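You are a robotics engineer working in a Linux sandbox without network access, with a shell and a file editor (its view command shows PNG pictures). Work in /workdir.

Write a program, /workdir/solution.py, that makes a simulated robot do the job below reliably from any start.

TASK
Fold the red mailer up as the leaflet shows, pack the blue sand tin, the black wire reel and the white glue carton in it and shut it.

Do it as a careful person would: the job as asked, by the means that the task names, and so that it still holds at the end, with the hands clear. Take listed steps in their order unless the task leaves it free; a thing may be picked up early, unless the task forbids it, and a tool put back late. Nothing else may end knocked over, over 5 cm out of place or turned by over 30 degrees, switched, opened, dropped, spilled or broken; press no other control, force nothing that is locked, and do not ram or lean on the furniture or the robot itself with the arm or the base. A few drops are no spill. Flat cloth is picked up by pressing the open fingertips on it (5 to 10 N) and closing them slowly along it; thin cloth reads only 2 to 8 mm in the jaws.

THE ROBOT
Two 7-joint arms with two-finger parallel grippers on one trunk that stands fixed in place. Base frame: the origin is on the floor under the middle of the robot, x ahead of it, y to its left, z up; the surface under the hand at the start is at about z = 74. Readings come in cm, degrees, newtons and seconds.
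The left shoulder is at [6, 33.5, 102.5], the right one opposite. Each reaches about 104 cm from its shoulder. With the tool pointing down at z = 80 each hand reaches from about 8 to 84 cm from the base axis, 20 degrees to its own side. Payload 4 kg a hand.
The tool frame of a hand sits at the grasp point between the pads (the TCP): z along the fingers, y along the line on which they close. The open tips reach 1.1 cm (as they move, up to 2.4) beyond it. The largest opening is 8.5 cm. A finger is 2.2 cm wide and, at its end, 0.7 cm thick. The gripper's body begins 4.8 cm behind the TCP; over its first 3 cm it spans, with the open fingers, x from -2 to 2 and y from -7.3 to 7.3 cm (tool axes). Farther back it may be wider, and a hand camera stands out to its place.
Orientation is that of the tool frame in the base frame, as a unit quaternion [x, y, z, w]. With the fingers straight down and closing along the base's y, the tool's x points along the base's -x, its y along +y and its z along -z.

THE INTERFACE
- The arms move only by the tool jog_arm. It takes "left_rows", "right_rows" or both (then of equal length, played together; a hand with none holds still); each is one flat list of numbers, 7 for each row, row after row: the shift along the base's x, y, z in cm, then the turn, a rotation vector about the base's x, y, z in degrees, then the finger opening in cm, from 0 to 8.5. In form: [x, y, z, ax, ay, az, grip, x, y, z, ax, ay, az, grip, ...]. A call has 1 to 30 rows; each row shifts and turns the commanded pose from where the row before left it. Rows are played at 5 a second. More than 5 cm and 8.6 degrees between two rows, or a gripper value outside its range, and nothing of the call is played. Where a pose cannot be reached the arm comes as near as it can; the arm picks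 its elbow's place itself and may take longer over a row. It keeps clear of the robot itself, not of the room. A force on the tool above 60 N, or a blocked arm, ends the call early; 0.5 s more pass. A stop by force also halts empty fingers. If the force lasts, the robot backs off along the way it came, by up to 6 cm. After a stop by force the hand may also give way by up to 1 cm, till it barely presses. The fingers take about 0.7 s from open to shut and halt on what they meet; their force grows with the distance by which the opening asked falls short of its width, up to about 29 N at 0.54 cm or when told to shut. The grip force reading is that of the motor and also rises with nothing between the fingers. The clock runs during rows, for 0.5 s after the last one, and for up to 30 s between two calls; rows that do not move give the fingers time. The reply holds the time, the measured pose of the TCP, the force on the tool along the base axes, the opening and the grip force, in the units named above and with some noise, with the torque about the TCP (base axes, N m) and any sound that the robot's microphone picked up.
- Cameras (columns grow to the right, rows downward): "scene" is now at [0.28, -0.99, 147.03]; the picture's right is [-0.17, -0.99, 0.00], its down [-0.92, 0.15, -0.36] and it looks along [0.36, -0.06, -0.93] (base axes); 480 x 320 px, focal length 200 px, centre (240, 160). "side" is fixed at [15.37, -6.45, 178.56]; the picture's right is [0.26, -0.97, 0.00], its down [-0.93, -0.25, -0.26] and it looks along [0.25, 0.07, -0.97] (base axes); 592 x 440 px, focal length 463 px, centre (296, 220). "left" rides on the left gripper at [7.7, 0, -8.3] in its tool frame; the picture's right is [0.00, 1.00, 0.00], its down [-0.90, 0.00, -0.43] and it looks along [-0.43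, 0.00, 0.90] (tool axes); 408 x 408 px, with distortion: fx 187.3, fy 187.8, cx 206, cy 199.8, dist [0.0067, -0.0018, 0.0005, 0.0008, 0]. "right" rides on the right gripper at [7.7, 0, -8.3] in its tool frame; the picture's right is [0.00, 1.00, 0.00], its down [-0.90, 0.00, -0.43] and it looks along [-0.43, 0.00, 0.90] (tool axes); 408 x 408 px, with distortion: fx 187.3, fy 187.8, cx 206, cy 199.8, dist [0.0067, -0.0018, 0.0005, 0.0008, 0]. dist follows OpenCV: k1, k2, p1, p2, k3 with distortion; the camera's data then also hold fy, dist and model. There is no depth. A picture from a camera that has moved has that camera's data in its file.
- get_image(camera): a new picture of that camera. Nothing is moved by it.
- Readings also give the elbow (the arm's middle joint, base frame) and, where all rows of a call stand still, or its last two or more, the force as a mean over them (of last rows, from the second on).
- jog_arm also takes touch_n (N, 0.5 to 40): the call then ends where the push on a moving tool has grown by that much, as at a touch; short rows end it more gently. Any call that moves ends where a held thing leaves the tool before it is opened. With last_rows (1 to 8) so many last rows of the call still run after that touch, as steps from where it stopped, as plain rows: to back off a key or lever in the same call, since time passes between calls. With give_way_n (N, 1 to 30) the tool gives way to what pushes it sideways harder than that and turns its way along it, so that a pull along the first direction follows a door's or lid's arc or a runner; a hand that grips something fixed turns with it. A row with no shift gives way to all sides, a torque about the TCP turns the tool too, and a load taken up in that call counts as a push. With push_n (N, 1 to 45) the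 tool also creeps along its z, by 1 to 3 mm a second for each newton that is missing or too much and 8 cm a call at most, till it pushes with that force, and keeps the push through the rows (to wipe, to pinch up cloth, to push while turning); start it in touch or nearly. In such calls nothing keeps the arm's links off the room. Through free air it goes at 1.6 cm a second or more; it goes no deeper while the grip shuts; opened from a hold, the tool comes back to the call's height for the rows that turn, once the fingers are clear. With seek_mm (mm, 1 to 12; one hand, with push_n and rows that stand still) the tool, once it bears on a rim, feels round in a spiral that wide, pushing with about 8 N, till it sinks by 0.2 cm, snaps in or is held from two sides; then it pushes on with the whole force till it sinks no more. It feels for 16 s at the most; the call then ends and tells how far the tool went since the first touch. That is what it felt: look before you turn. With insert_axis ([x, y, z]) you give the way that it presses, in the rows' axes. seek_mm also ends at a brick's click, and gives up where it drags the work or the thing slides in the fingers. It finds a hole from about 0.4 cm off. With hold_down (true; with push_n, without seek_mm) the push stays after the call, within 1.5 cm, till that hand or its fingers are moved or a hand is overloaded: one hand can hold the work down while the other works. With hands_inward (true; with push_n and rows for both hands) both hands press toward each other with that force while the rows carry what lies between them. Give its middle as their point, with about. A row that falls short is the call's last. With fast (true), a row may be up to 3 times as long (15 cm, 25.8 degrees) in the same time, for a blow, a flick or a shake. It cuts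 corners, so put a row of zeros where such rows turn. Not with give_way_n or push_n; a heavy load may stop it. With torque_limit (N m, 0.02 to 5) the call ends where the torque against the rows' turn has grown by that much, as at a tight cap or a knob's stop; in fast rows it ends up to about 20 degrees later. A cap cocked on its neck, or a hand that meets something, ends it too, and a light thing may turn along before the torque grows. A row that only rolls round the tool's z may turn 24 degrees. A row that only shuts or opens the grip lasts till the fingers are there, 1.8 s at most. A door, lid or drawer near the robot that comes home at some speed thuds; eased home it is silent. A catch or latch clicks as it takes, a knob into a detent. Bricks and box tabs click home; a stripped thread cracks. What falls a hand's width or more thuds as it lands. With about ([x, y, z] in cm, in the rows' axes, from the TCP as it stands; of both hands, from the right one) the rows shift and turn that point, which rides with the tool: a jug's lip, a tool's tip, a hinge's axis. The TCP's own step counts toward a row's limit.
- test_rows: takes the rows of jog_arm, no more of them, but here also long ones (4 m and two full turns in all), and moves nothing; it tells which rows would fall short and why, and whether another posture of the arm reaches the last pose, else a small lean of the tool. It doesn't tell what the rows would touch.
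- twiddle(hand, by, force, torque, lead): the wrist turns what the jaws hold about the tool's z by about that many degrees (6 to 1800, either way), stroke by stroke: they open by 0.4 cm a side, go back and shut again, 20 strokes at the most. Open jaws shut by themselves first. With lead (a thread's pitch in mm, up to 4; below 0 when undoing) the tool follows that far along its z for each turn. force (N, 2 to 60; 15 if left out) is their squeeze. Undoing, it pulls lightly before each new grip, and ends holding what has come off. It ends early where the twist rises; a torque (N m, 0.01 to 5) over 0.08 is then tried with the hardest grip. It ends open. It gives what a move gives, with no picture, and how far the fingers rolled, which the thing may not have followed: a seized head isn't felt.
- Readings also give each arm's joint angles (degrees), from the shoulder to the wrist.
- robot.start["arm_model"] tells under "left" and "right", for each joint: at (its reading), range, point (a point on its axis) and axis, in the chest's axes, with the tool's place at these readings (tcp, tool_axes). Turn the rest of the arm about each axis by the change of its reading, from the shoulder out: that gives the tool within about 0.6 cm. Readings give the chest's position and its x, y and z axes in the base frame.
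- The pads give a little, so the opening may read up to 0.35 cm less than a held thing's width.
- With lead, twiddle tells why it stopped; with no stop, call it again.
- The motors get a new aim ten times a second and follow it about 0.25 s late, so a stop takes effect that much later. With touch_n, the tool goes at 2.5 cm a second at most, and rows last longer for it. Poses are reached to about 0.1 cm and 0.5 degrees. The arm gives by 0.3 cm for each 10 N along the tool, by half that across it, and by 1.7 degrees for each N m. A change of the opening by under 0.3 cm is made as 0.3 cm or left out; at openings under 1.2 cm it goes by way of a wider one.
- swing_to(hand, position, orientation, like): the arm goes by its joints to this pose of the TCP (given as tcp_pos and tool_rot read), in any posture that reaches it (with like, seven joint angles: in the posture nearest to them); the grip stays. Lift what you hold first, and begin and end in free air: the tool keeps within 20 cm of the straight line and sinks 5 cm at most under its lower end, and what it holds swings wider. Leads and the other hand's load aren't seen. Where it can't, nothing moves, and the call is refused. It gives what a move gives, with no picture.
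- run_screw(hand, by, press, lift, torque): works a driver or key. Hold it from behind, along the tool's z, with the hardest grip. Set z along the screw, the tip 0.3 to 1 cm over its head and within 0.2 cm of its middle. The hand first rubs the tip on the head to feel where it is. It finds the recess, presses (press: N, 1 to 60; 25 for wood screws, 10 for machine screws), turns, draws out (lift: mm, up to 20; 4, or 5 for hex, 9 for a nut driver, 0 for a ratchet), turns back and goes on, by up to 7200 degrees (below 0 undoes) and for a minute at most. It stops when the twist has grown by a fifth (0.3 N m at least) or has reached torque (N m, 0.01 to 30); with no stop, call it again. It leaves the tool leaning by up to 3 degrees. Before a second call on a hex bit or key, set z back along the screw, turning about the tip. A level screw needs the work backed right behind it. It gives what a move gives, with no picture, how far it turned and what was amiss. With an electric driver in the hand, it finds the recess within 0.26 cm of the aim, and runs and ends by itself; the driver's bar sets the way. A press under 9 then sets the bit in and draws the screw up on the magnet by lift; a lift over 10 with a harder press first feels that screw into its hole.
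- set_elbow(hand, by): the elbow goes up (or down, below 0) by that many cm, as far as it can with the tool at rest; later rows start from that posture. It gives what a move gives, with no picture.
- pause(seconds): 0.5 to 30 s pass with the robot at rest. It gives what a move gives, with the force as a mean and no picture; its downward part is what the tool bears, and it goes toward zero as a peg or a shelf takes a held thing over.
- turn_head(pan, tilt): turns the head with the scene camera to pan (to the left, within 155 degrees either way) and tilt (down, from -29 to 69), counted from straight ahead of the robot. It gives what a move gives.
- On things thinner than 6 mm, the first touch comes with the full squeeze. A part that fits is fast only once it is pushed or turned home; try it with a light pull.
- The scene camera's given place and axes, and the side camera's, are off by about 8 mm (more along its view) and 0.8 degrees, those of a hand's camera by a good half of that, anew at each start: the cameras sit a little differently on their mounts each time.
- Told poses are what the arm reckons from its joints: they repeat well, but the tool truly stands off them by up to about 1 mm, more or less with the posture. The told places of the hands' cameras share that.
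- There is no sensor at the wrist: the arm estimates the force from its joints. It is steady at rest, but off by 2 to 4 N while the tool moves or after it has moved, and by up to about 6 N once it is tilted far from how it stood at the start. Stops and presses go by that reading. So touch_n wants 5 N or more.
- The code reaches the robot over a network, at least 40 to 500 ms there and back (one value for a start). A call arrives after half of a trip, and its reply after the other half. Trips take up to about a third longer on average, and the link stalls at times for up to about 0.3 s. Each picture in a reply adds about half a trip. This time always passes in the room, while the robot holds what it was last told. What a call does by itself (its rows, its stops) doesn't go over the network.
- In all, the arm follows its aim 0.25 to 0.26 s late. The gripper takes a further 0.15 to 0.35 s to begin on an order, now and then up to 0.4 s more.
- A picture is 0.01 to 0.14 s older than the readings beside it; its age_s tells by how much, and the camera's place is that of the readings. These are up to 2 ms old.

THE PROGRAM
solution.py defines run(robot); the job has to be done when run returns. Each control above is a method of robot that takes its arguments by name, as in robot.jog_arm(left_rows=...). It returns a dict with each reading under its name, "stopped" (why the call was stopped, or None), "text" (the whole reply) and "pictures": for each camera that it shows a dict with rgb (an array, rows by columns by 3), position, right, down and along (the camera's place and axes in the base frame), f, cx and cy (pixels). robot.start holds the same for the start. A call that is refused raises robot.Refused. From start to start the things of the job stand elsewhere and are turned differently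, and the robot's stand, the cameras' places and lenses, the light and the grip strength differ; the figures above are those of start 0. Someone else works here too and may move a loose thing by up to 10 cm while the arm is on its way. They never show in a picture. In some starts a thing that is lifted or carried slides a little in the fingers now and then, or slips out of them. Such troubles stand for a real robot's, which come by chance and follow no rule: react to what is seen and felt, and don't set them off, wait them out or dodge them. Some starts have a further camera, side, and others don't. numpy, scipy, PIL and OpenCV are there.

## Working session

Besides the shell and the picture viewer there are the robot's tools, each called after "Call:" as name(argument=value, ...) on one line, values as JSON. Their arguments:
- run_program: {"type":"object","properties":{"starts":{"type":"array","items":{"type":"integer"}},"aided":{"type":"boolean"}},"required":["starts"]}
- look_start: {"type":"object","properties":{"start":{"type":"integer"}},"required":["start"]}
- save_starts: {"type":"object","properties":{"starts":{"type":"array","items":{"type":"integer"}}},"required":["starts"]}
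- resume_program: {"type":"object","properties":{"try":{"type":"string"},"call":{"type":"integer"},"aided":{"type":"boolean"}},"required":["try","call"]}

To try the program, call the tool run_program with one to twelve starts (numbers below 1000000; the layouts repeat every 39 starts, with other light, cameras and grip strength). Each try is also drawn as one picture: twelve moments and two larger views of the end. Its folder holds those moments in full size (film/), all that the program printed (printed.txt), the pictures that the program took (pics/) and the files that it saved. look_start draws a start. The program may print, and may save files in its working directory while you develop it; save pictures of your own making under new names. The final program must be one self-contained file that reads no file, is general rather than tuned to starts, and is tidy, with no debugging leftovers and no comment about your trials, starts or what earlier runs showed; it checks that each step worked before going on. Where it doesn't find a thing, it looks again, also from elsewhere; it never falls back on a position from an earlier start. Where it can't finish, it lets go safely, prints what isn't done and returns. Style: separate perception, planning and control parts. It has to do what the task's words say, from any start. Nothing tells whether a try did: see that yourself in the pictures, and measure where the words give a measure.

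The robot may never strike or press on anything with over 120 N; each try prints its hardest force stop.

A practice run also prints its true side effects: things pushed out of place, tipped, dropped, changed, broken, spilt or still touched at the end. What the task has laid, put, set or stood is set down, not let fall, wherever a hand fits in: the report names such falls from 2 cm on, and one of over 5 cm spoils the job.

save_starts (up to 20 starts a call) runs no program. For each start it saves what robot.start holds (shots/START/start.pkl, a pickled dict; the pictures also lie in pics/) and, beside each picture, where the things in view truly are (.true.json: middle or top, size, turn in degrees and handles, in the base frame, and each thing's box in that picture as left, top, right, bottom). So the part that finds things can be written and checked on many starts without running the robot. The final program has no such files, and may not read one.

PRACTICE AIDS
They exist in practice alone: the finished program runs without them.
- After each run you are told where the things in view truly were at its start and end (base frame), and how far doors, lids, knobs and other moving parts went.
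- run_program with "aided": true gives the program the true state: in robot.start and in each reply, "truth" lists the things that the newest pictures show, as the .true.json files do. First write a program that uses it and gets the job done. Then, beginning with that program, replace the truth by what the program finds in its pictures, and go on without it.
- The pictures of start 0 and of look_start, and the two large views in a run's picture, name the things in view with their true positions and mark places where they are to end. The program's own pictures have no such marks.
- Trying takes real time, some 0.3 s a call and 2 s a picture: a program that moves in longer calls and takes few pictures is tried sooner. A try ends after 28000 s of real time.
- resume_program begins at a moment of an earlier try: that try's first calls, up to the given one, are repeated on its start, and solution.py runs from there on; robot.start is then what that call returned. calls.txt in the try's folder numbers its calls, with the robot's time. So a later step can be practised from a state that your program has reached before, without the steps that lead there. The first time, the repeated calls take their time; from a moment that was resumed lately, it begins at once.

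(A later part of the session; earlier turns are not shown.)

```bash
cd /workdir && cat src/b_see.py
```

```text
# ======================================================================================
# Perception
# ======================================================================================

PRISMS = [np.array([(x, y, z) for x, y in panel.outline for z in (-SKIN, SKIN)]) for panel in PANELS.values()]
CORNERS = np.vstack(PRISMS)
CORNER_PANEL = np.repeat(np.arange(len(PRISMS)), [len(prism) for prism in PRISMS])
PANEL_STARTS = np.cumsum([len(prism) for prism in PRISMS])[:-1]
PLACE = {'x': 2.0, 'y': 2.0, 'heading': 6.0}       # with their usual doubts
TEMPLATE_REACH = 4.2

Room = namedtuple('Room', 'near far right left')
Found = namedtuple('Found', 'place heading score')


def mount_keys(camera):
    """The names of a camera's mounting errors: three shifts and three turns."""
    return [(camera, i) for i in range(6)]


def sample(image, pixels):
    """The image's values at these (column, row) places; zero outside it."""
    pixels = np.clip(pixels - 0.5, -1e4, 1e4).astype(np.float32)
    return cv2.remap(image, pixels[..., 0], pixels[..., 1], cv2.INTER_LINEAR)


def near(mask, reach):
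    """The pixels within so many pixels of a mask."""
    return cv2.distanceTransform((~mask).astype(np.uint8), cv2.DIST_L2, 3) <= reach


class View:
    """A picture with its camera, and what the colour of each pixel tells."""

    def __init__(self, camera, picture):
        self.camera = camera
        self.place = np.array(picture['position'], float)
        self.axes = Rotation.from_matrix([picture[key] for key in ('right', 'down', 'along')]).as_matrix()
        self.focal = np.array([picture['f'], picture.get('fy', picture['f'])])
        self.centre = np.array([picture['cx'], picture['cy']])
        self.distortion = picture.get('dist', np.zeros(5))
        self.rgb = cv2.GaussianBlur(np.asarray(picture['rgb'], np.float32)[..., :3], (0, 0), 0.7)
        r, g, b = cv2.split(self.rgb)
        red = (r - g > 0.28 * (r + g) + 4) & (g - b < 0.12 * (r + g) + 2)
        table = (g > 1.12 * r + 4) & (g > 1.03 * b)
        down, across = (np.indices(r.shape).T - self.centre[::-1]).T / self.focal[0]
        fingers = (camera in HANDS) & ((down > 0.19) | (down > 0.08) & (np.abs(across) < 0.09))
        hidden = (self.rgb.max(axis=2) < 48) & (fingers | (camera not in HANDS))
        cut_edge = (r > g) & near(red, 5) & near(table, 6)
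        self.redness = r - g
        self.inside = np.select([red | cut_edge, hidden], [1.0, 0.0], -1.0).astype(np.float32)
        self.table = table.astype(np.float32)
        self.card = np.select([red, table, hidden], [1.0, -1.0, 0.0], -0.4).astype(np.float32)
        self.clear = (~fingers).astype(np.float32)

    def project(self, points, mounts):
        """Where points of the base frame lie in the picture, given the camera's mounting errors."""
        error = np.array([mounts.get(key, 0.0) for key in mount_keys(self.camera)])
        seen = (points - self.place) @ (turn_about(error[3:]) @ self.axes).T + error[:3]
        u, v = (np.clip(seen[..., i] / np.maximum(seen[..., 2], 0.5), -3, 3) for i in (0, 1))
        k1, k2, p1, p2, k3 = self.distortion
        r2 = np.minimum(u * u + v * v, 3.0)
        radial = 1 + r2 * (k1 + r2 * (k2 + r2 * k3))
        bent = np.stack([u * radial + 2 * p1 * u * v + p2 * (r2 + 2 * u * u),
                         v * radial + 2 * p2 * u * v + p1 * (r2 + 2 * v * v)], axis=-1)
        return bent * self.focal + self.centre

    def ground_point(self, pixel, height):
        """About where the ray through a pixel meets a level plane."""
        ray = np.append((pixel - self.centre) / self.focal, 1) @ self.axes
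        return self.place + ray * (height - self.place[2]) / min(ray[2], -0.1)


def on_panels(placed, panel, local):
    axes, origins = placed
    return np.einsum('nij,nj->ni', axes[panel], local) + origins[panel]


def silhouette(view, mailer, placed):
    """The mask of the modelled mailer in a view, and each panel's corners with their hull."""
    mask = np.zeros(view.card.shape, np.uint8)
    pixels = view.project(on_panels(placed, CORNER_PANEL, CORNERS), mailer).astype(np.float32)
    hulls = []
    for corners in np.split(pixels, PANEL_STARTS):
        hull = cv2.convexHull(corners, returnPoints=False).ravel()
        cv2.fillConvexPoly(mask, ((corners[hull] - 0.5) * 8).round().astype(np.int32), 1, shift=3)
        hulls.append((corners, hull))
    return mask, hulls


def overlap(views, mailer):
    """How much red the modelled mailer covers, less what else it covers, in pixels."""
    placed = place_panels(mailer)
    return sum(float(view.card[silhouette(view, mailer, placed)[0] > 0].sum()) for view in views)


def match_outline(view, mailer, span):
    """Points of the model's outline, each with the red edge found within span pixels across it.

    Returns their panels, places on the panels, normals and edge pixels, and how many could have shown.
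    """
    placed = place_panels(mailer)
    mask, hulls = silhouette(view, mailer, placed)
    panel, local, normal = [], [], []
    for i, (corners, hull) in enumerate(hulls):
        for a, b in zip(hull, np.roll(hull, -1)):
            along = corners[b] - corners[a]
            count = min(int(np.hypot(*along) / 3), 60)
            for share in (np.arange(count) + 0.5) / max(count, 1):
                panel.append(i)
                local.append(PRISMS[i][a] + share * (PRISMS[i][b] - PRISMS[i][a]))
                normal.append(np.array([along[1], -along[0]]) / np.hypot(*along))
    panel, local, normal = np.array(panel, int), np.reshape(local, (-1, 3)), np.reshape(normal, (-1, 2))
    if len(panel) == 0:
        return panel, local, normal, normal, 0
    pixels = view.project(on_panels(placed, panel, local), mailer)
    steps = np.arange(-span - 2.5, span + 3, 0.5)
    lines = pixels[:, None] + steps[:, None] * normal[:, None]
    beside = (steps >= 2) & (steps <= 4)
    card, redness = sample(view.inside, lines), sample(view.redness, lines)
    could_show = ((sample(mask, lines)[:, beside].max(axis=1) == 0)
                  & (np.abs(card[:, np.abs(steps) == 3]).min(axis=1) > 0.5))
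    fall = redness[:, :-2] - redness[:, 2:]
    before, here, after = fall[:, 3:-5], fall[:, 4:-4], fall[:, 5:-3]
    edge = (card[:, :-10] > 0.5) & (card[:, 10:] < -0.5) & (here >= before) & (here > after) & (here > 6)
    best = np.arange(len(panel)), np.argmax(np.where(edge, here, 0), axis=1)
    curve = np.minimum(before[best] - 2 * here[best] + after[best], -1e-3)
    offset = steps[5:-5][best[1]] + 0.25 * (before[best] - after[best]) / curve
    keep = could_show & edge.any(axis=1)
    found = pixels + offset[:, None] * normal
    return panel[keep], local[keep], normal[keep], found[keep], int(could_show.sum())


def fit_outline(views, mailer, doubts, spans=(7, 5, 3, 2, 2)):
    """Fits the values named in doubts (name: standard deviation) to the red edges in the views.

    Returns the fitted mailer and the share of its outline that lies on such an edge.
    """
    names, sigma = list(doubts), np.array(list(doubts.values()))
    start = np.array([mailer.get(name, 0.0) for name in names])
    change = np.zeros(len(names))

    def changed(by):
        return {**mailer, **dict(zip(names, start + by * sigma))}

    def misses(by):
        model = changed(by)
        placed = place_panels(model)
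        return np.concatenate([((view.project(on_panels(placed, panel, local), model) - found) * normal).sum(axis=1)
                               for view, (panel, local, normal, found, _) in zip(views, matches)])

    for span in spans:
        matches = [match_outline(view, changed(change), span) for view in views]
        miss = misses(change)
        slopes = np.stack([(misses(change + 0.01 * unit) - miss) / 0.01 for unit in np.eye(len(names))], axis=1)
        step = np.zeros(len(names))
        for _ in range(4):
            weights = 0.3 / (1 + ((miss + slopes @ step) / (0.3 * span)) ** 2)
            weighted = slopes.T * weights
            step = -np.linalg.solve(weighted @ slopes + np.eye(len(names)), weighted @ miss + change)
        change = change + step
    could_show = sum(match[-1] for match in matches)
    return changed(change), np.sum(np.abs(misses(change)) < 1.5) / max(could_show, 60)


def climb(views, mailer, step):
    """Shifts and turns the model in ever smaller steps for as long as it covers more red."""
    best = overlap(views, mailer)
    while step > 0.2:
        trials = [{**mailer, name: mailer[name] + sign * step * doubt / 2}
                  for name, doubt in PLACE.items() for sign in (-1, 1)]
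        scores = [overlap(views, trial) for trial in trials]
        if max(scores) > best:
            best, mailer = max(scores), trials[int(np.argmax(scores))]
        else:
            step /= 2
    return mailer


def search_mailer(views, mailer):
    """Looks for the mailer, folded as it is, round the largest red patch of each view."""
    trials = []
    for view in views:
        count, _, stats, centres = cv2.connectedComponentsWithStats((view.card > 0.5).astype(np.uint8))
        if count < 2:
            continue
        patch = centres[1 + np.argmax(stats[1:, cv2.CC_STAT_AREA])]
        for heading in range(-180, 180, 15):
            trial = {**mailer, 'x': 0.0, 'y': 0.0, 'heading': heading}
            middle = on_panels(place_panels(trial), CORNER_PANEL, CORNERS).mean(axis=0)
            trial['x'], trial['y'], _ = view.ground_point(patch, middle[2]) - middle
            trials.append(trial)
    trials.sort(key=lambda trial: -overlap(views, trial))
    return max((climb(views, trial, 4.0) for trial in trials[:6] + [mailer]), key=lambda trial: overlap(views, trial))


def scan_folds(views, mailer, folds):
    """Tries each of these folds at all angles; a fold that doesn't show stays as it is thought to be."""
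    for name in folds:
        angles = mailer[name] + np.arange(-176, 177, 4.0)
        angles = angles[(angles > -85) & (angles < 170)]
        scores = [overlap(views, {**mailer, name: angle}) - min(12 * abs(angle - mailer[name]), 90) for angle in angles]
        mailer = {**mailer, name: angles[int(np.argmax(scores))]}
    return mailer


def track_mailer(views, mailer, worked):
    """Where the mailer is now and how far the folds worked on went; also how well that fits."""
    doubts = {**PLACE, **dict.fromkeys(FOLDS, 2.0), 'base': 0.1, **dict.fromkeys(worked, 8.0)}
    fits = []
    for guess in (lambda: mailer, lambda: search_mailer(views, mailer)):
        model = scan_folds(views, guess(), worked)
        model = scan_folds(views, climb(views, model, 1.0), worked)
        fits.append(fit_outline(views, model, doubts))
        if fits[-1][1] > 0.7:
            break
    return max(fits, key=lambda fit: fit[1])


def calibrate(views, mailer):
    """Fits the cameras' mounting errors together with the place of the flat blank."""
    doubts = dict(PLACE)
    for camera in sorted({view.camera for view in views}):
        doubts.update(zip(mount_keys(camera), [0.5] * 6 if camera in HANDS else [1.0] * 6))
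    return fit_outline(views, mailer, doubts, (10, 8, 6, 4, 3, 2, 2))


def level_grid(x_range, y_range, cell, height):
    x, y = np.meshgrid(np.arange(*x_range, cell), np.arange(*y_range, cell), indexing='ij')
    return np.stack([x, y, np.full_like(x, height, float)], axis=-1)


def find_room(views, mailer):
    """The limits of the bare table round the mailer: its front edge, and what stands behind and beside."""
    grid = level_grid((0.0, 120.0), (-80.0, 80.0), 0.5, TABLE)
    bare = (np.max([sample(view.table, view.project(grid, mailer)) for view in views], axis=0) > 0.5).astype(np.uint8)
    corners = (on_panels(place_panels(mailer), CORNER_PANEL, CORNERS) - grid[0, 0])[:, 1::-1] / 0.5
    blank = np.zeros_like(bare)
    for panel in np.split(corners.round().astype(np.int32), PANEL_STARTS):
        cv2.fillConvexPoly(blank, cv2.convexHull(panel), 1)
    taken = cv2.morphologyEx(1 - (bare | blank), cv2.MORPH_OPEN, np.ones((5, 5), np.uint8)) > 0
    x, y = grid[taken][:, 0], grid[taken][:, 1]
    aside = y - mailer['y']
    near = x[(np.abs(aside) < 15) & (x < mailer['x'])].max(initial=0.0)
    far = x[(np.abs(aside) < 15) & (x > mailer['x'] + FLAP_REACH)].min(initial=120.0)
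    between = (x > near + 4) & (x < min(far - 4, mailer['x'] + LID_REACH))
    return Room(near, far, y[between & (aside < 0)].max(initial=-80.0), y[between & (aside > 0)].min(initial=80.0))


def item_headings(item):
    return [0] if item.round else range(-90, 90, 4)


def item_templates(item, cell):
    """For each heading of an item: its top's inside, and its outline's normals as three products."""
    size = int(TEMPLATE_REACH / cell)
    x, y = np.mgrid[-size:size + 1, -size:size + 1] * cell
    for heading in item_headings(item):
        c, s = cos_sin(heading)
        outside = np.hypot(x, y) - item.length / 2 if item.round else np.maximum(
            np.abs(c * x + s * y) - item.length / 2, np.abs(c * y - s * x) - item.width / 2)
        nx, ny = np.gradient(outside, cell)
        line = np.exp(-(outside / cell) ** 2)
        inside = (outside < -0.25).astype(float)
        yield inside / inside.sum(), [line * part / line.sum() for part in (nx * nx, 2 * nx * ny, ny * ny)]


def item_scores(view, mounts, name, grid, cell):
    """How much each cell of a level grid looks like the middle of an item's top, for each heading."""
    def mean(image, kernel):
        return cv2.filter2D(image.astype(np.float32), -1, kernel / 1.0)

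    pixels = view.project(grid, mounts)
    rgb, clear = sample(view.rgb, pixels), sample(view.clear, pixels) > 0.99
    r, g, b = cv2.split(rgb)
    light = np.log(np.maximum(g, b) + 10)
    gx, gy = np.gradient(cv2.GaussianBlur(light, (0, 0), 0.1 / cell), cell)
    power = gx * gx + gy * gy + 0.3 ** 2
    edges = [clear * part / power for part in (gx * gx, gx * gy, gy * gy)]
    plain = rgb.max(axis=2) - rgb.min(axis=2) < 0.22 * rgb.max(axis=2) + 6
    blue = b - np.maximum(r, g) > 0.22 * b + 8
    white = plain & (rgb.min(axis=2) > 135)
    orange = (r > 150) & (g > 0.45 * r) & (b < 0.6 * r)
    scores = []
    for inside, outline in item_templates(GOODS[name], cell):
        if name == 'black wire reel':
            hub = np.clip((mean(light, inside) - cv2.GaussianBlur(light, (0, 0), 0.2 / cell)) / 0.3, 0, 1)
            looks = mean(plain & (rgb.max(axis=2) < 135), inside) * (0.4 + 0.6 * hub)
        elif name == 'blue sand tin':
            looks = np.minimum(mean(white | blue, inside) / 0.8, 1) * np.clip(mean(blue, inside) / 0.06, 0.3, 1)
        else:
            looks = np.minimum(mean(white | orange, inside) / 0.7, 1) * (1 - np.minimum(mean(blue, inside) / 0.1, 1))
        scores.append(looks * sum(mean(edge, part) for edge, part in zip(edges, outline)))
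    return np.array(scores)


def match_item(views, mounts, name, region, cell, level):
    """The best place for the middle of an item that stands on a level, within a region's x and y ranges."""
    item, rim = GOODS[name], int(TEMPLATE_REACH / cell)
    grid = level_grid(*(np.array(region) + (-rim * cell, rim * cell)), cell, level + item.height)
    scores = np.mean([item_scores(view, mounts, name, grid, cell) for view in views], axis=0)[:, rim:-rim, rim:-rim]
    k, i, j = np.unravel_index(np.argmax(scores), scores.shape)
    return Found(grid[rim + i, rim + j] - item.height * Z, item_headings(item)[k], scores[k, i, j])


def find_item(views, mounts, name, region, cell):
    """Finds an item on the board, or on the table if that is what shows round it."""
    found = match_item(views, mounts, name, region, cell, TABLE + BOARD)
    ring = found.place + 3.9 * np.array([[(*cos_sin(angle), 0) for angle in range(0, 360, 5)]])
    bare = np.mean([sample(view.table, view.project(ring, mounts)) for view in views])
    return match_item(views, mounts, name, region, cell, TABLE) if bare > 0.3 else found


def square_round(place, reach):
    return [(value - reach, value + reach) for value in place[:2]]
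```

```bash
cd /workdir && ls runs | tail -30; cat loc.py x1.py x3.py x4.py; echo ------; sed -n '/\[2\]/,$p' runs/035_start131/log.txt | cut -c1-220
```

```text
033_start34
033_start35
033_start36
033_start37
033_start38
033_start5
033_start67
033_start73
034_start117
034_start118
034_start119
034_start120
034_start121
034_start122
034_start123
034_start124
034_start125
034_start126
035_start117
035_start127
035_start128
035_start129
035_start130
035_start131
035_start132
035_start135
035_start136
035_start137
035_start138
035_start140
"""loc.py START FIRST LAST [v] [noise=..] [seed=..] [film=t0,dt,az,el,dist] : run steps in the replica, with snapshots at step starts."""
import sys,pickle,os,time,copy,numpy as np,mujoco
from sim import Sim
no,first,last=map(int,sys.argv[1:4]); O=dict(a.split('=') if '=' in a else (a,1) for a in sys.argv[4:])
G={'__name__':'sol'}; exec(''.join(open(f'src/{n}.py').read() for n in('a_head','b_see','c_plan','d_control','e_job','z_dev')),G)
G['VERBOSE'][0]='v' in O; G['NOISE'][0]=float(O.get('noise',0)); G['_rng']=np.random.default_rng(int(O.get('seed',0))); G['LOCAL'][0]=True
sim=Sim(no,**{k:float(O[k]) for k in('mu','ty','keep') if k in O}); t0=time.time(); G['_note'](sim.start); job=G['Job'](sim); G['JOB'].append(job)
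KEYS=('rest','D','cmd','g','ga','q','gq','fg')
def save(i):
    os.makedirs('/tmp/snap',exist_ok=True)
    pickle.dump((sim.d,sim.m.qpos_spring.copy(),{k:getattr(sim,k) for k in KEYS},job.mailer,job.room and tuple(job.room),{h:tuple(p) for h,p in job.arms.aims.items()}),open(f'/tmp/snap/{no}_{i}.pkl','wb'))
if first:
    d,sp,K,job.mailer,room,aims=pickle.load(open(f'/tmp/snap/{no}_{first}.pkl','rb')); sim.d=d; sim.m.qpos_spring[:]=sp; sim.__dict__.update(K)
    job.room=G['Room'](*room); job.arms.aims={h:G['Pose'](*p) for h,p in aims.items()}; job.arms.call('pause',seconds=0.5); job.inspect(); job.arms.clicks=0
    for k in('x','y','heading'): job.mailer[k]+=float(O.get(k,0))
if 'film' in O: a=[float(x) for x in O['film'].split(',')]; sim.every=[a[0],a[1]]; sim.view=a[2:] or None
if 'trace' in O:
    ta,tb,dt=map(float,O['trace'].split(',')); _t=sim.tick; nxt=[ta]
    def tick():
        _t()
        if nxt[0]<=sim.d.time<=tb:
            nxt[0]+=dt; B=sim.d.body('base'); M=B.xmat.reshape(3,3); out=f'{sim.d.time:.1f}'
            for h in sim.H: p,R=sim.pose(h); out+=f" {G['fm']((p+R.apply([0,0,G['tip_reach'](max(0,sim.width(h)))])-B.xpos*100)@M+[0,0,.14],1)}F{G['fm'](sim.force(h)@M,0)}"
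            if 'goods' in O: out+=f" tilt{np.degrees(np.arccos(min(1,M[2,2]))):.1f} z{B.xpos[2]*100-74.14:.2f}"+''.join(' '+G['fm']((sim.d.body(n).xpos-B.xpos)@M*100,1) for n in('blue sand tin','white glue carton'))
            print(out,*[f"{G['_ab'](n)}={np.degrees(sim.d.qpos[a]):.0f}" for n,a in zip(sim.names,sim.Q) if G['_ab'](n) in O.get('folds','').split(',')])
    sim.tick=tick
try:
    for i,(what,step) in list(enumerate(job.steps()))[first:last+1]:
        print(f'[{i}] {what} t={sim.d.time:.0f}'); step()
        if 'nosave' not in O and not G['NOISE'][0]: save(i+1)
except G['Trouble'] as e: print('STOPPED',e)
sim.save_film(); print('real',round(time.time()-t0),'sim',round(sim.d.time),'fmax',round(sim.fmax))

def run(robot):
    _note(robot.start); job=Job(robot); JOB.append(job); job.mailer.update({'x':30.4,'y':4.7,'heading':-0.4}); A=job.arms; m=job.mailer
    at=Frame(m,'right')
    for y in (-2.5,):
      for x in (-13.1,-12.8,-12.6,-14.5):
        A.aims={h:A.pose(h) for h in HANDS}; A.make(Move(at((x,y,1.0)),step=0.6)); A.aims={h:A.pose(h) for h in HANDS}
        A.make(Move(at((x,y,-0.1)),step=0.4))
        print(x,fm((A.pose('right').place-at.origin-2.4*Z)@at.axes,2),[l[:230] for l in A.readings['text'].split('\n') if not l.startswith(('left','right_','t:','chest','head','truth','{','['))][:3],loud=True)
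def run(robot):
    _note(robot.start); job=Job(robot); JOB.append(job)
    job.mailer.update(MAILER); A=job.arms; m=job.mailer
    moves=list(lift_front_wall(m,'left',2.0))
    A.aims={'left':moves[3].paths[0][-1],'right':A.pose('right')}
    for p in moves[4].paths[0]:
        try: A.make(Move(p))
        except Trouble as t: print('T',t,loud=True); print(A.readings['text'][:1500],loud=True); break
        r=A.readings
        print(*[f"{h[0]} P{fm(r[h+'_tcp_pos'],2)} F{fm(r[h+'_contact_force'],0)} M{fm(r[h+'_moment'],1)} q{fm(r[h+'_joint angles'],0)}" for h in HANDS],loud=True)
MAILER={'x': 63.05772698378156, 'y': 10.287449716624995, 'heading': -26.139761741834604}
LAST=1
def _only_lift(self):
    def lift(attempt):
        self.achieve(lambda _: self.arms.play(draw_away(self.mailer)), {}, lambda: edge_is_free(self.mailer))
        self.with_either_hand(lift_front_wall, min(2.0 + 0.2 * attempt, 2.8))
    self.fold(lift, {'front wall': 24}, {'front wall': 14}, tries=5)
Job.front_wall=_only_lift
------
[2] fold the back wall up t=83
   t=87 swing right [ 20  16   2  98 -39  60   0] off 2
    0 t=90 L(-4.9,2.8,11.9)F(0,0,0) R(9.9,-11.6,14.4)F(1,-2,1) box(0.0,0.1,-0.3)
    1 t=94 L(-4.9,2.9,3.5)F(-1,1,0)
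    2 t=96 L(-5.5,2.9,2.2)F(0,1,-1)g0.29 R(9.8,-8.5,6.4)F(0,-1,3) fw=90
    3 t=98 R(9.8,-4.4,0.4)F(-1,-4,16) box(0.2,0.0,-0.3)
    4 t=103 L(2.4,3.0,12.7)F(-1,2,-4)g0.29 box(3.9,0.2,-0.3) fw=40 bw=67
    5 t=105 R(9.8,-21.5,16.4)F(1,0,3) box(5.8,0.1,-0.3) fw=62 bw=37
    6 t=107 L(-5.5,2.9,2.2)F(1,2,0)g0.29 box(0.1,0.1,-0.3) fw=90 bw=29
    7 t=108 L(-5.6,2.9,3.5)F(0,1,-1) box(0.4,0.0,-0.3) fw=84
    8 t=110 L(-5.6,4.9,13.1)F(0,0,-1) box(-0.6,0.5,0.7) fw=80
    0 t=113 L(1.4,17.0,28.5)F(0,0,-1) R(-1.4,-17.1,28.6)F(2,-2,1)
 see2 t=113 (42.8,16.3,5) q=0.90 err(-0.73,-0.08,0.2) b=28/28 fw=83/80 bw=28/28
    0 t=117 R(-6.1,0.0,7.3)F(0,-1,1) L(5.1,21.3,31.2)F(0,2,-2) box(1.6,-0.2,1.8) b=28 fw=83
    1 t=119 R(-6.1,0.0,3.5)F(0,0,2) box(3.3,-0.1,0.8)
    2 t=121 R(-5.6,-0.1,2.2)F(0,-1,2) box(3.5,-0.1,0.8)
    3 t=122 R(-2.6,-1.8,2.3)F(0,1,0) box(5.0,-0.6,6.8)
    4 t=124 R(-2.7,-1.9,3.3)F(0,-1,1) box(6.7,-0.6,7.8)
    5 t=128 R(1.4,-19.5,28.6)F(2,-1,2)
    0 t=129 L(0.0,17.2,28.5)F(-1,1,0) R(0.0,-17.3,28.6)F(2,-1,1) box(3.6,2.0,13.0)
 see2 t=129 (49.5,16.0,13) q=0.22 err(-0.01,-0.25,0.2) fw=-76/84
    0 t=133 L(0.1,12.7,31.2)F(0,0,0) R(0.0,-12.7,31.0)F(2,-1,1)
 see2 t=133 (49.3,16.5,14) q=0.26 err(-0.24,0.18,0.5) fw=59/84
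    0 t=140 L(0.1,19.3,27.0)F(1,0,-1) R(0.0,-19.4,27.1)F(3,-1,2)
 see2 t=140 (49.3,16.7,13) q=0.18 err(-0.25,0.38,0.3) fw=-74/84
STOPPED the mailer is not seen as it should be
    0 t=143 L(0.0,19.3,27.0)F(1,0,0) R(0.0,-19.4,27.1)F(3,-1,2)
```

```bash
cd /workdir && sed -n '/\[3\]/,/\[4\]/p' runs/035_start117/log.txt | cut -c1-220; echo; echo ---- 140;  sed -n '/\[6\]/,$p' runs/035_start140/log.txt | cut -c1-200 | head -70
```

```text
[3] fold the ears in with the right hand t=190
    0 t=195 R(-6.0,0.0,7.2)F(-1,1,0) L(14.9,23.1,31.1)F(-1,-2,1) box(0.0,-0.2,-0.4)
    1 t=197 R(-6.0,0.1,3.5)F(0,2,1)
    2 t=199 R(-5.7,0.0,2.1)F(-2,0,0)g0.28 fw=90
    3 t=209 R(20.0,-0.7,2.1)F(-1,1,1)g0.28 box(14.3,-0.5,178.6) bw=93
    4 t=210 R(20.1,-0.7,3.2)F(-1,2,0) fw=84
    5 t=214 R(14.0,-17.8,28.5)F(0,1,1)
    0 t=215 L(0.0,-17.2,28.6)F(-1,-1,1) R(-0.1,17.2,28.5)F(0,0,0) box(0.1,-0.1,0.0)
 see2 t=215 (49.1,12.2,180) q=0.93 err(0.19,0.12,-0.1) fw=87/84
    0 t=220 L(-5.8,-3.6,7.2)F(1,0,3) box(0.2,0.1,0.1)
    1 t=222 L(-5.9,-2.4,3.4)F(0,0,0)
    2 t=223 L(-5.6,-2.0,2.2)F(0,1,-1)g0.28 box(0.0,0.3,0.1) fw=90
 see1 t=223 (49.1,12.0,181) q=0.71 err(0.01,0.12,0.8) 
    0 t=228 R(11.6,13.3,1.5)F(-1,0,1)
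    1 t=238 R(3.1,6.1,1.6)F(-2,2,2) box(0.0,-0.3,-0.9) bw=90 lbe=150 llw=103
    2 t=242 R(0.0,18.9,10.0)F(1,0,0) box(-0.1,-0.2,0.1) lbe=88 llw=59
    3 t=245 R(-11.5,13.4,1.5)F(1,1,2)
    4 t=255 R(-2.8,6.4,1.5)F(7,5,3) box(-0.5,-0.4,2.1) lfe=147 llw=68
    5 t=259 R(-0.1,19.0,10.1)F(1,0,1) box(0.0,-0.2,0.1) lfe=86 llw=59
    6 t=261 R(-2.0,22.0,17.0)F(1,1,1)
    0 t=262 L(-5.7,-2.4,3.5)F(0,0,1) box(0.2,-0.3,0.1) fw=85
    1 t=264 L(-8.9,-8.7,24.3)F(0,1,1)
    0 t=268 L(0.1,-17.2,28.6)F(0,2,2) R(-0.1,17.2,28.5)F(0,0,0)
 see2 t=268 (49.1,12.6,180) q=0.87 err(0.24,0.08,-0.1) bw=88/88 lfe=86/86 lbe=86/88 llw=1/58
[4] fold the ears in with the left hand t=268

---- 140
[6] roll a side wall with the right hand t=393
    0 t=398 L(-5.7,-3.5,7.2)F(0,3,1) box(0.0,0.1,-0.3)
    1 t=400 L(-5.8,-2.4,3.4)F(-2,3,1)
    2 t=402 L(-5.7,-2.0,2.2)F(0,1,1)g0.29
 see1 t=402 (49.1,13.9,180) q=0.72 err(-0.04,0.11,0.1) 
    0 t=405 R(11.3,11.4,12.5)F(-1,1,-3)
    1 t=408 R(5.8,11.5,12.5)F(2,-1,-3) box(0.0,0.1,0.7) bw=91 lid=4 llw=6
    2 t=410 R(8.3,18.9,12.5)F(1,-1,-1) box(0.0,0.0,-0.3) lid=1 llw=1
    3 t=412 R(-3.5,23.9,12.0)F(2,2,-2)
    4 t=414 R(-3.5,23.0,1.8)F(2,1,-1) L(-5.7,-2.1,4.8)F(-1,2,0)g0.29
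    5 t=415 R(-3.5,20.9,1.9)F(1,4,-1) low=3
    6 t=416 L(-5.7,-2.0,2.2)F(0,2,1)g0.29 low=13 lwt=7 liw=6
    7 t=420 R(-1.5,10.0,7.7)F(1,1,-3) lfe=89 low=86 lwt=4 liw=3
    8 t=424 R(-1.6,8.1,7.0)F(2,8,4) box(-0.1,-0.3,-0.3) low=90 lwt=39 liw=8
    9 t=426 R(-0.6,6.5,8.2)F(0,0,1) box(0.1,0.0,-0.3) lwt=46
    10 t=428 R(-0.5,8.5,7.5)F(0,-1,2)
    11 t=432 R(-0.6,7.5,3.8)F(-2,-1,2) lwt=99 liw=14
    12 t=436 R(-0.5,8.1,1.4)F(-1,-1,3) liw=59
    13 t=438 R(-0.6,8.4,1.5)F(-1,-2,5)g2.45 lwt=96 liw=65
    14 t=440 R(-0.6,8.7,1.6)F(1,-2,6)g1.84 box(0.0,0.2,0.7) lwt=79 liw=89
    15 t=441 R(-0.5,8.9,1.5)F(1,-2,1) liw=84
    16 t=442 R(-0.6,9.0,8.1)F(-1,1,0) box(0.0,0.0,-0.3) low=52 lwt=57 liw=47
    17 t=444 R(0.0,8.6,7.0)F(-1,0,3) lwt=60 liw=49
    18 t=446 R(-0.1,8.5,6.1)F(4,5,16) liw=59
    19 t=448 R(-1.9,19.9,18.1)F(-1,0,-3) lfe=87 liw=47
    0 t=450 L(-5.7,-2.4,3.5)F(-1,1,0) box(-0.1,-0.4,-0.3)
    1 t=452 L(-8.9,-8.6,24.3)F(0,1,0) lwt=56
    0 t=455 L(-0.1,-17.3,28.6)F(1,2,1) R(0.1,17.1,28.7)F(1,1,-4)
 see2 t=455 (49.2,14.3,180) q=0.81 err(-0.02,0.04,-0.0) low=51/50 lwt=87/56 liw=90/46
    0 t=460 L(-5.8,-3.4,7.2)F(0,2,1) box(0.0,0.0,0.0)
    1 t=462 L(-5.7,-2.4,3.4)F(-1,2,1)
    2 t=464 L(-5.7,-2.0,2.2)F(0,2,0)g0.29
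 see1 t=464 (49.2,14.4,-180) q=0.61 err(-0.03,0.13,0.1) liw=90/46
    0 t=469 R(11.2,11.6,12.5)F(2,1,-2)
    1 t=472 R(5.7,11.6,12.5)F(6,2,-3) box(0.0,0.0,1.0) llw=4
    2 t=474 R(8.4,18.9,12.4)F(1,-2,-2) box(0.0,0.0,0.0) llw=1
    3 t=476 R(-3.4,23.9,11.9)F(2,-1,-3)
    4 t=478 R(-3.4,23.0,1.8)F(-1,1,1) L(-5.7,-2.0,4.8)F(-1,1,-1)g0.29
    5 t=479 R(-3.4,20.8,1.8)F(0,2,-1)
    6 t=481 L(-5.7,-2.0,2.2)F(-1,1,0)g0.29
    7 t=484 R(-1.4,9.9,7.6)F(-2,2,-2)
    8 t=488 R(-1.5,8.0,6.6)F(0,2,0) low=56 lwt=64 liw=51
    9 t=490 R(-0.4,6.5,8.0)F(0,-1,-2) low=52 lwt=57 liw=47
    10 t=493 R(-0.4,8.5,7.3)F(0,-2,0) low=17 lwt=61 liw=53
    11 t=497 R(-0.4,7.6,3.7)F(0,-2,1) low=0 lwt=80 liw=75
    12 t=501 R(-0.4,8.1,1.3)F(0,-2,5) lfe=93 lbe=93 lwt=87 liw=86
    13 t=502 R(-0.5,8.7,1.2)F(0,2,3)g0.32
    14 t=504 R(-0.4,8.9,1.3)F(0,-2,2)g0.32
    15 t=506 R(-0.4,8.9,1.6)F(1,-3,1)g3.35 box(0.0,0.1,1.0) lfe=89 lbe=89 lwt=76 liw=89
    16 t=507 R(-0.4,9.0,8.0)F(2,0,-3) box(0.0,-0.1,0.0) lfe=86 low=13 lwt=56 liw=49
    17 t=508 R(0.1,8.6,7.0)F(1,1,1)
    18 t=511 R(0.1,8.5,5.1)F(1,3,2)
    19 t=513 R(-1.9,20.0,18.0)F(-1,0,-2)
    0 t=514 L(-5.7,-2.4,3.5)F(0,3,0) box(0.0,-0.3,0.0)
    1 t=516 L(-8.9,-8.7,24.3)F(0,2,0)
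    0 t=519 L(0.0,-17.3,28.6)F(1,2,-1) R(0.1,17.2,28.7)F(-1,0,-4)
 see2 t=519 (49.2,14.6,180) q=0.90 err(0.03,0.01,0.0) low=21/14 lwt=18/56 liw=85/49
    0 t=524 L(-5.7,-3.4,7.3)F(-1,2,1) box(0.0,0.0,0.0)
    1 t=527 L(-5.7,-2.2,3.5)F(0,2,0)
    2 t=528 L(-5.6,-1.9,2.3)F(0,2,0)g0.29
 see1 t=528 (49.2,14.6,180) q=0.70 err(0.01,0.07,0.1) 
    0 t=532 R(11.3,11.5,12.5)F(1,2,-1)
    1 t=535 R(5.7,11.5,12.5)F(4,0,-3) box(0.0,0.2,1.0) llw=6
    2 t=537 R(8.3,19.0,12.5)F(0,-2,-1) box(0.0,0.1,0.0) llw=1
    3 t=539 R(-3.5,24.0,12.0)F(1,0,-1)
    4 t=541 R(-3.5,23.0,1.9)F(0,1,-3) L(-5.7,-1.9,4.8)F(-1,2,1)g0.29
    5 t=542 R(-3.5,20.8,1.8)F(0,2,-1)
    6 t=543 L(-5.6,-1.9,2.3)F(1,1,0)g0.29
    7 t=547 R(-1.5,10.0,7.7)F(1,2,-1)
    8 t=551 R(-1.5,8.0,6.6)F(-1,3,0)
```

```bash
cd /workdir && sed -n 1,140p sim.py | cut -c1-260
```

```text
"""Local replica of the robot and the mailer (for path design only)."""
import numpy as np, mujoco, pickle, json, glob, cv2, copy
from scipy.spatial.transform import Rotation as Rot
from PIL import Image
exec(open('/workdir/arm.py').read().split("if __name__")[0])
T=0.28
def rect(x0,x1,y0,y1): return [(x0,y0),(x1,y0),(x1,y1),(x0,y1)]
def mir(P,sx=1,sy=1): return [(x*sx,y*sy) for x,y in P]
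EAR=[(5.98,9),(11.27,9),(11.27,11.8),(9.7,14.15),(5.98,14.15)]
WING=[(11.8,8.21),(12.4,9.7),(13.7,11.3),(15.2,12.4),(16.8,13.1),(20.1,13.1),(21.75,8.21)]
TUCK=[(22.42,-7.65),(26,-7.65),(27.05,-7.2),(27.5,-6.1),(27.5,6.1),(27.05,7.2),(26,7.65),(22.42,7.65)]
PAN={'base':(None,rect(-5.65,5.65,-9.33,9.33),None,None,0),
 'front wall':('base',rect(-11.42,-5.65,-9,9),(-5.65,0),(0,1,0),18),
 'back wall':('base',rect(5.65,11.46,-9,9),(5.65,0),(0,-1,0),18),
 'lid':('back wall',rect(11.46,22.42,-8.21,8.21),(11.46,0),(0,-1,0),16.4),
 'tuck flap':('lid',TUCK,(22.42,0),(0,-1,0),15.3)}
for n,s in(('left',1),('right',-1)):
    PAN[n+' front ear']=('front wall',mir(EAR,-1,s),(-8.6,9*s),(s,0,0),5.3)
    PAN[n+' back ear']=('back wall',mir(EAR,1,s),(8.6,9*s),(s,0,0),5.3)
    PAN[n+' lid wing']=('lid',mir(WING,1,s),(16.8,8.21*s),(s,0,0),9.9)
    PAN[n+' outer wall']=('base',mir(rect(-5.65,5.65,9.33,15.13),1,s),(0,9.33*s),(s,0,0),11.3)
    PAN[n+' wall top']=(n+' outer wall',mir(rect(-5.3,5.3,15.13,15.8),1,s),(0,15.13*s),(s,0,0),11)
    PAN[n+' inner wall']=(n+' wall top',mir([(-5.3,15.8),(5.3,15.8),(5.05,21.35),(-5.05,21.35)],1,s),(0,15.8*s),(s,0,0),10.6)
def S(v,k=.01): return ' '.join(f'{x*k:.6g}' for x in np.ravel(v))
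def prism(P,a,b,axis):
    return [np.insert(np.array(p,float),axis,c) for p in P for c in (a,b)]
def truth0(s):
    D={}
    for f in glob.glob(f'/workdir/shots/{s}/pics/*.true.json'):
        for t in json.load(open(f))['things']: D[t['name']]=t
    return D
class Refused(Exception): pass
class Sim:
    Refused=Refused
    def __init__(s,no,mu=0.33,ty=0.0105,keep=0.495,lag=0.25,pose=None,seed=0):
        s.no=no; s.s0=pickle.load(open(f'/workdir/shots/{no%39}/start.pkl','rb')); D=truth0(no%39); s.keep=keep; s.lag=lag
        c=D['red mailer']['centre']; psi=D['red mailer']['yaw']+90; s.E=E=json.load(open('/workdir/edges.json'))[str(no%39)]
        if pose: c=pose[:2]; psi=pose[2]
        meshes=[]
        def mesh(V): meshes.append(f'<mesh name="m{len(meshes)}" vertex="{S(V)}"/>'); return f'm{len(meshes)-1}'
        def body(n):
            par,P,h,ax,L=PAN[n]; P=np.array(P,float); A=abs(cv2.contourArea(P.astype(np.float32))); m=max(A*0.045e-3,1e-3)
            col=f'rgba="0.72 0.16 0.15 1" friction="{mu}" priority="2" mass="{m}" solref="0.004 1" solimp="0.98 0.995 0.001" name="{n}"'
            if len(P)==4: lo,hi=P.min(0),P.max(0); lo=lo+(0.12 if 'inner' in n else 0)*np.array([1,0]); hi=hi-(0.12 if 'inner' in n else 0)*np.array([1,0]); g=f'<geom type="box" pos="{S([*(lo+hi)/2,0])}" size="{S([*(hi-lo)/2,T/2])}" {col}/>'
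            else: g=f'<geom type="mesh" mesh="{mesh(prism(P,-T/2,T/2,2))}" {col}/>'
            if par: j=f'<body name="{n}"><joint name="{n}" pos="{S([*h,0])}" axis="{S(ax,1)}" armature="2e-5" damping="{2e-4*L}" frictionloss="{0.115*ty*L}" solreffriction="0.004 1" solimpfriction="0.999 0.9999 0.001" range="-100 178"/>'
            else: j=f'<body name="base" pos="{S([c[0],c[1],74+T/2])}" euler="0 0 {psi}"><freejoint/>'
            return j+g+''.join(body(k) for k,v in PAN.items() if v[0]==n)+'</body>'
        blank=body('base')
        fol=mesh(prism([(-1.95,3.7),(-1.45,3.7),(-1.25,1.2),(-1.95,1.2)],-0.8,0.8,0)); fol2=mesh(prism([(-2.35,1.3),(-1.15,1.35),(0.5,0.35),(0.4,-0.45),(-2.2,0.1)],-1.35,1.35,0))
        link=mesh(prism([(-.45,.4),(.45,-.4),(4.1,4.1),(3.3,4.75)],-1.95,1.95,0)); coup=mesh(prism([(4.9,-.97),(5.5,-.9),(5.6,3.6),(3.9,4.0),(1.7,-.6)],-1.35,1.35,0))
        def hand(h,bit):
            dark=f'rgba="0.05 0.05 0.05 1" contype="{bit}" conaffinity="{7-bit}" mass="0.001" friction="0.7" priority="1" solref="0.004 1" solimp="0.95 0.99 0.001"'
            f=''
            for k in(0,1):
                f+=f'''<body pos="0 0 -0.1384" euler="0 0 {180*k}"><body pos="0 0.0132 0.0609" gravcomp="1"><joint name="{h}a{k}" axis="1 0 0" armature="0.003" damping="0.15" range="-1 47"/>
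                <geom name="{h} link{k}" type="mesh" mesh="{link}" {dark}/>
                <body pos="0 0.055 0.0375" gravcomp="1"><joint name="{h}b{k}" pos="0 -0.018 0.0065" axis="1 0 0" armature="0.003"/>
                <geom name="{h} pad{k}" type="box" pos="0 -0.0225 0.03227" size="0.011 0.003 0.01875" {dark.replace('0.05 0.05 0.05','0.2 0.2 0.2')}/>
                <geom name="{h} prong{k}" type="mesh" mesh="{fol}" {dark}/><geom name="{h} knuckle{k}" type="mesh" mesh="{fol2}" {dark}/>
                <geom name="{h} coupler{k}" type="box" pos="0 0.004 -0.018" euler="12 0 0" size="0.0135 0.005 0.02" {dark}/></body></body></body>'''
            return f'''<body name="{h}" gravcomp="1"><inertial pos="0 0 0" mass="3" diaginertia=".02 .02 .02"/>
            {''.join(f'<joint name="{h}{i}" type="slide" axis="{S(np.eye(3)[i],1)}" stiffness="1500" damping="160"/>' for i in range(3))}<joint name="{h}r" type="ball" stiffness="34" damping="3"/>
            <body gravcomp="1"><geom name="{h} palm" type="cylinder" pos="0 0 -0.105" size="0.0375 0.041" {dark}/><geom name="{h} driver" type="box" pos="0 0 -0.076" size="0.0135 0.062 0.012" {dark}/>
            <geom name="{h} camera" type="box" pos="0.081 0 -0.100" euler="0 -25 0" size="0.021 0.021 0.013" {dark}/><geom name="{h} mount" type="box" pos="0.05 0 -0.135" size="0.04 0.02 0.01" {dark}/>
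            <geom name="{h} wrist" type="capsule" fromto="0 0 -0.19 0 0 -0.31" size="0.047" {dark.replace('0.05 0.05 0.05','0.85 0.85 0.85')}/></body>{f}</body>'''
        b=json.load(open('/workdir/boards.json'))[str(no%39)]; b={'centre':b[:2],'yaw':b[2]}
        ya=np.radians(b['yaw']); u=np.array([-np.sin(ya),np.cos(ya)]); bc=np.array(b['centre'][:2])
        goods=f'<body name="refill goods board" pos="{S([*bc,74.5])}" euler="0 0 {b["yaw"]}"><freejoint/><geom name="board" type="box" size=".05 .11 .005" mass=".15" rgba=".7 .55 .35 1"/></body>'
        for n,o,g,hh in(('blue sand tin',-7.3,'type="cylinder" size=".025 .0155" mass=".1" rgba=".1 .2 .6 1"',1.55),('black wire reel',.3,'type="cylinder" size=".024 .013" mass=".06" rgba=".08 .08 .08 1"',1.3),('white glue carton',7.4,'type="box" size=".033 .0
            goods+=f'<body name="{n}" pos="{S([*(bc+o*u),75+hh])}" euler="0 0 {b["yaw"]}"><freejoint/><geom name="{n}" {g} friction=".6" solref=".004 1"/></body>'
        eq=''.join(f'<joint joint1="{h}a0" joint2="{h}a1" solref=".004 1" solimp=".99 .999 .001"/>'+''.join(f'<joint joint1="{h}b{k}" joint2="{h}a{k}" polycoef="0 -1 0 0 0" solref=".004 1" solimp=".99 .999 .001"/>' for k in(0,1)) for h in('left','right'))
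        eq+=''.join(f'<connect name="{n}" body1="{n} inner wall" body2="base" anchor="{S([0,21.35*y,0])}" active="false" solref=".004 1" solimp=".98 .995 .001"/>' for n,y in(('left',1),('right',-1)))
        hs=hand('left',2)+hand('right',4)
        xml=f'''<mujoco><option timestep="0.002" integrator="implicitfast" cone="elliptic" impratio="10"/><asset>{''.join(meshes)}</asset>
        <worldbody><geom name="table" type="box" pos="{S([E+40,20,72])}" size=".4 .7 .02" friction="{mu}" solref=".004 1" solimp=".98 .995 .001" rgba=".25 .42 .33 1"/><geom name="floor" type="plane" size="3 3 1" rgba=".6 .52 .42 1"/>
        <geom name="leaflet" type="box" pos="{S([E+55.5,12,87])}" euler="0 36 0" size=".002 .21 .16" rgba=".9 .9 .9 1"/>{blank}{goods}{hs}</worldbody><equality>{eq}</equality></mujoco>'''
        s.m=m=mujoco.MjModel.from_xml_string(xml); s.d=d=mujoco.MjData(m)
        for n,y in(('left',1),('right',-1)): m.equality(n).data[3:6]=[0,0.0866*y,0.0025]
        s.names=[n for n in PAN if n!='base']; s.J=np.array([m.joint(n).id for n in s.names]); s.Q=m.jnt_qposadr[s.J]
        s.ty=np.array([PAN[n][4]*ty for n in s.names]); s.rest=np.zeros(len(s.J)); s.D=np.zeros(len(s.J))
        s.H=('left','right'); s.cmd={}; s.g={}; s.ga={}; s.q={}; s.arm={}; s.gq={}
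        for h in s.H:
            s.cmd[h]=(np.array(s.s0[h+'_tcp_pos']),Rot.from_quat(s.s0[h+'_tool_rot'])); s.g[h]=s.ga[h]=8.5; s.gq[h]=[]; s.q[h]=np.array(s.s0[h+'_joint angles']); s.arm[h]=ArmModel(s.s0,h)
            s.aim(h,*s.cmd[h],True)
        s.adr={h:(m.joint(h+'0').qposadr[0],m.joint(h+'a0').qposadr[0],m.joint(h+'a0').dofadr[0],m.joint(h+'a1').dofadr[0]) for h in s.H}
        s.touch={}; s.film=[]; s.calls=0; s.fg={h:0 for h in s.H}; s.warn=set(); s.fmax=0; s.click=False; s.every=None; s.view=None
        mujoco.mj_forward(m,d); s.run(0.1); s.start=s.reply(); s.start['arm_model']=s.s0['arm_model']; s.start['pictures']=s.s0['pictures']
    def aim(s,h,p,R,jump=False):
        a=s.m.joint(h+'0').qposadr[0]; v=np.r_[p/100,R.as_quat(scalar_first=True)]; s.m.qpos_spring[a:a+7]=v
        if jump: s.d.qpos[a:a+7]=v
    def width(s,h):
        a=s.d.qpos[s.adr[h][1]]; return 2*(1.32+3.7*np.cos(a)-4.4*np.sin(a)-0.75)
    def pose(s,h):
        a=s.adr[h][0]; return s.d.qpos[a:a+3]*100,Rot.from_quat(s.d.qpos[a+3:a+7],scalar_first=True)
    def force(s,h):
        a=s.adr[h][0]; v=s.m.joint(h+'0').dofadr[0]; return s.d.qfrc_constraint[v:v+3].copy()
    def tick(s):
        m,d=s.m,s.d; th=np.degrees(d.qpos[s.Q]); s.D=np.maximum(s.D,abs(th)); sb=np.maximum(13,8+s.keep*s.D)
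        s.rest=np.clip(s.rest,th-sb,th+sb); s.rest+=(np.clip(s.rest,th-0.85*sb,th+0.85*sb)-s.rest)*0.01/3.5*(s.D>17); m.qpos_spring[s.Q]=np.radians(s.rest); m.jnt_stiffness[s.J]=s.ty*np.interp(s.D,[14,25],[1.3,1])/np.radians(sb)
        for h in s.H:
            while s.gq[h] and s.gq[h][0][0]<=d.time: s.ga[h]=s.gq[h].pop(0)[1]
            f=np.clip((s.width(h)-(s.ga[h] if s.ga[h]>0.01 else -1))*54,-29,29); s.fg[h]=f
            v=d.qvel[s.adr[h][2]]; d.qfrc_applied[list(s.adr[h][2:])]=f*0.052-np.clip(v-np.clip(v,-1.1,1.1),-.5,.5)*1.0
        mujoco.mj_step(m,d,5)
        for n,y in(('left',1),('right',-1)):
            e=m.equality(n).id
            if not d.eq_active[e]:
                b=d.body(n+' inner wall'); B=d.body('base'); p=B.xmat.reshape(3,3).T@(b.xpos+b.xmat.reshape(3,3)@[0,.2135*y,0]-B.xpos)*100
                if abs(p[1]*y-8.66)<0.2 and p[2]<0.45: d.eq_active[e]=1; s.click=True
        if s.every and d.time>=s.every[0]: s.every[0]+=s.every[1]; s.snap()
    def note(s):
        for c in s.d.contact:
            a,b=s.m.geom(c.geom1).name,s.m.geom(c.geom2).name
            ha,hb=(x.split()[-1].rstrip('01') in('pad','prong','knuckle','link','coupler','palm','driver','camera','mount','wrist') for x in(a,b))
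            if hb and not ha: a,b,ha,hb=b,a,hb,ha
            if ha and not(a.split()[-1][:3]=='pad' and not hb): s.touch[a.rstrip('01')+'~'+b]=1
            elif not ha and ('leaflet' in(a,b) or('board' in(a,b) and (a in PAN or b in PAN))): s.touch[a+'~'+b]=1
    def run(s,t):
        for _ in range(int(round(t/0.01))): s.tick()
    def ik(s,h,p,R):
        A=s.arm[h]; q,e,el=A.solve(s.q[h],p,R,n=12); j=(q-s.q[h]+180)%360-180; q=s.q[h]+j; s.q[h]=q
        if e>0.3: s.warn.add(f'{h} unreachable')
        for i in np.where((q<A.lim[:,0]+5)|(q>A.lim[:,1]-5))[0]: s.warn.add(f'{h} joint{i+1} limit')
        if abs(j).max()>25: s.warn.add(f'{h} joint jump')
        if h=='right' and el[1]<-42: s.warn.add(f'right elbow {el[1]//2*2:.0f}')
        if el[2]<90: s.warn.add(h+' elbow low')
        return el
    def jog_arm(s,left_rows=None,right_rows=None,touch_n=None,**kw):
        rows={h:np.reshape(r,(-1,7)) for h,r in(('left',left_rows),('right',right_rows)) if r is not None}; n=len(next(iter(rows.values()))); stop=None
        for r in rows.values():
            if n>30 or np.linalg.norm(r[:,:3],axis=1).max()>5.001 or np.linalg.norm(r[:,3:6],axis=1).max()>8.6 or r[:,6].min()<0 or r[:,6].max()>8.5: raise Refused('rows')
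        s.run(0.15); F0={h:s.force(h) for h in rows}
        for i in range(n):
            N=20 if not touch_n else max(20,int(max(np.linalg.norm(r[i,:3]) for r in rows.values())/2.5*100))
            if all(not r[i,:6].any() for r in rows.values()): N=max(N,*[int(abs(r[i,6]-s.g[h])/8.5*70+s.lag*100) if r[i,6]!=s.g[h] else 0 for h,r in rows.items()])
            for h,r in rows.items():
                if r[i,6]!=s.g[h]: s.gq[h].append((s.d.time+s.lag,r[i,6])); s.g[h]=r[i,6]
            for k in range(1,N+1):
                if k%2==0:
```

```bash
cd /workdir && for f in runs/0{26,27,31,35}_start*/log.txt; do echo -n "$(dirname $f | sed 's/runs.//') "; sed -n '/\[3\]/,/\[5\]/p' $f | grep -o -E '(llw|rlw|bw|lid)=[-0-9/]+' | tr '\n' ' '; echo; done | cut -c1-200
```

```text
026_start13 bw=95 bw=92 bw=87 bw=89/87 bw=84 bw=88/86 
026_start22 bw=96 bw=93 bw=86 bw=88/87 bw=88/88 
026_start28 bw=96 bw=93 bw=88 bw=91/89 bw=90/88 
026_start34 bw=96 bw=94 bw=85 bw=89/87 bw=89 bw=90/89 
026_start8 
026_start9 bw=95 bw=88 bw=89/88 bw=88/87 
027_start39 
027_start41 bw=96 bw=94 bw=85 bw=90/87 bw=90/88 
027_start43 bw=95 bw=89 bw=90/88 bw=86 bw=88/87 
027_start47 bw=93 bw=86 bw=87/86 bw=87/86 
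027_start55 bw=95 bw=93 bw=86 bw=89/87 bw=89/87 
027_start65 
027_start67 
027_start68 bw=92 bw=87 bw=89/87 bw=88/86 
027_start75 bw=96 bw=93 bw=86 bw=88/87 bw=89/88 
027_start76 bw=93 bw=86 bw=88/87 bw=87/86 
031_start16 bw=96 bw=90 bw=90/89 bw=89/89 
031_start17 bw=96 bw=87 bw=90/88 bw=88/87 bw=88/87 
031_start34 bw=95 bw=93 bw=88 bw=91/88 bw=90/88 bw=88/87 
031_start37 bw=94 bw=87 bw=88/87 bw=88/87 
031_start39 bw=96 bw=88 bw=90/89 bw=90/89 
031_start65 bw=95 bw=92 bw=87 bw=89/87 bw=88/87 
031_start67 bw=96 bw=93 bw=87 bw=90/88 bw=90/88 
031_start8 bw=94 bw=87 bw=89/87 bw=89/87 
035_start117 bw=93 bw=90 llw=103 llw=59 llw=68 llw=59 bw=88/88 llw=1/58 llw=1/58 bw=84 bw=85/86 llw=1/58 
035_start127 bw=95 bw=87 bw=89/88 bw=88/87 
035_start128 bw=94 bw=92 bw=88 bw=89/87 bw=88/87 
035_start129 bw=96 bw=93 bw=87 bw=90/88 bw=89/88 
035_start130 bw=95 bw=89 bw=90/89 bw=89/88 
035_start131 
035_start132 bw=95 bw=86 bw=90/87 rlw=-1 bw=89/88 
035_start135 bw=96 bw=87 bw=90/88 bw=88/87 
035_start136 bw=93 bw=87 bw=88/87 bw=87/87 
035_start137 bw=96 bw=93 bw=88 bw=89/89 bw=89/88 
035_start138 bw=94 bw=86 bw=89/87 bw=87/86 
035_start140 bw=95 bw=87 bw=88/87 bw=88/88 
```

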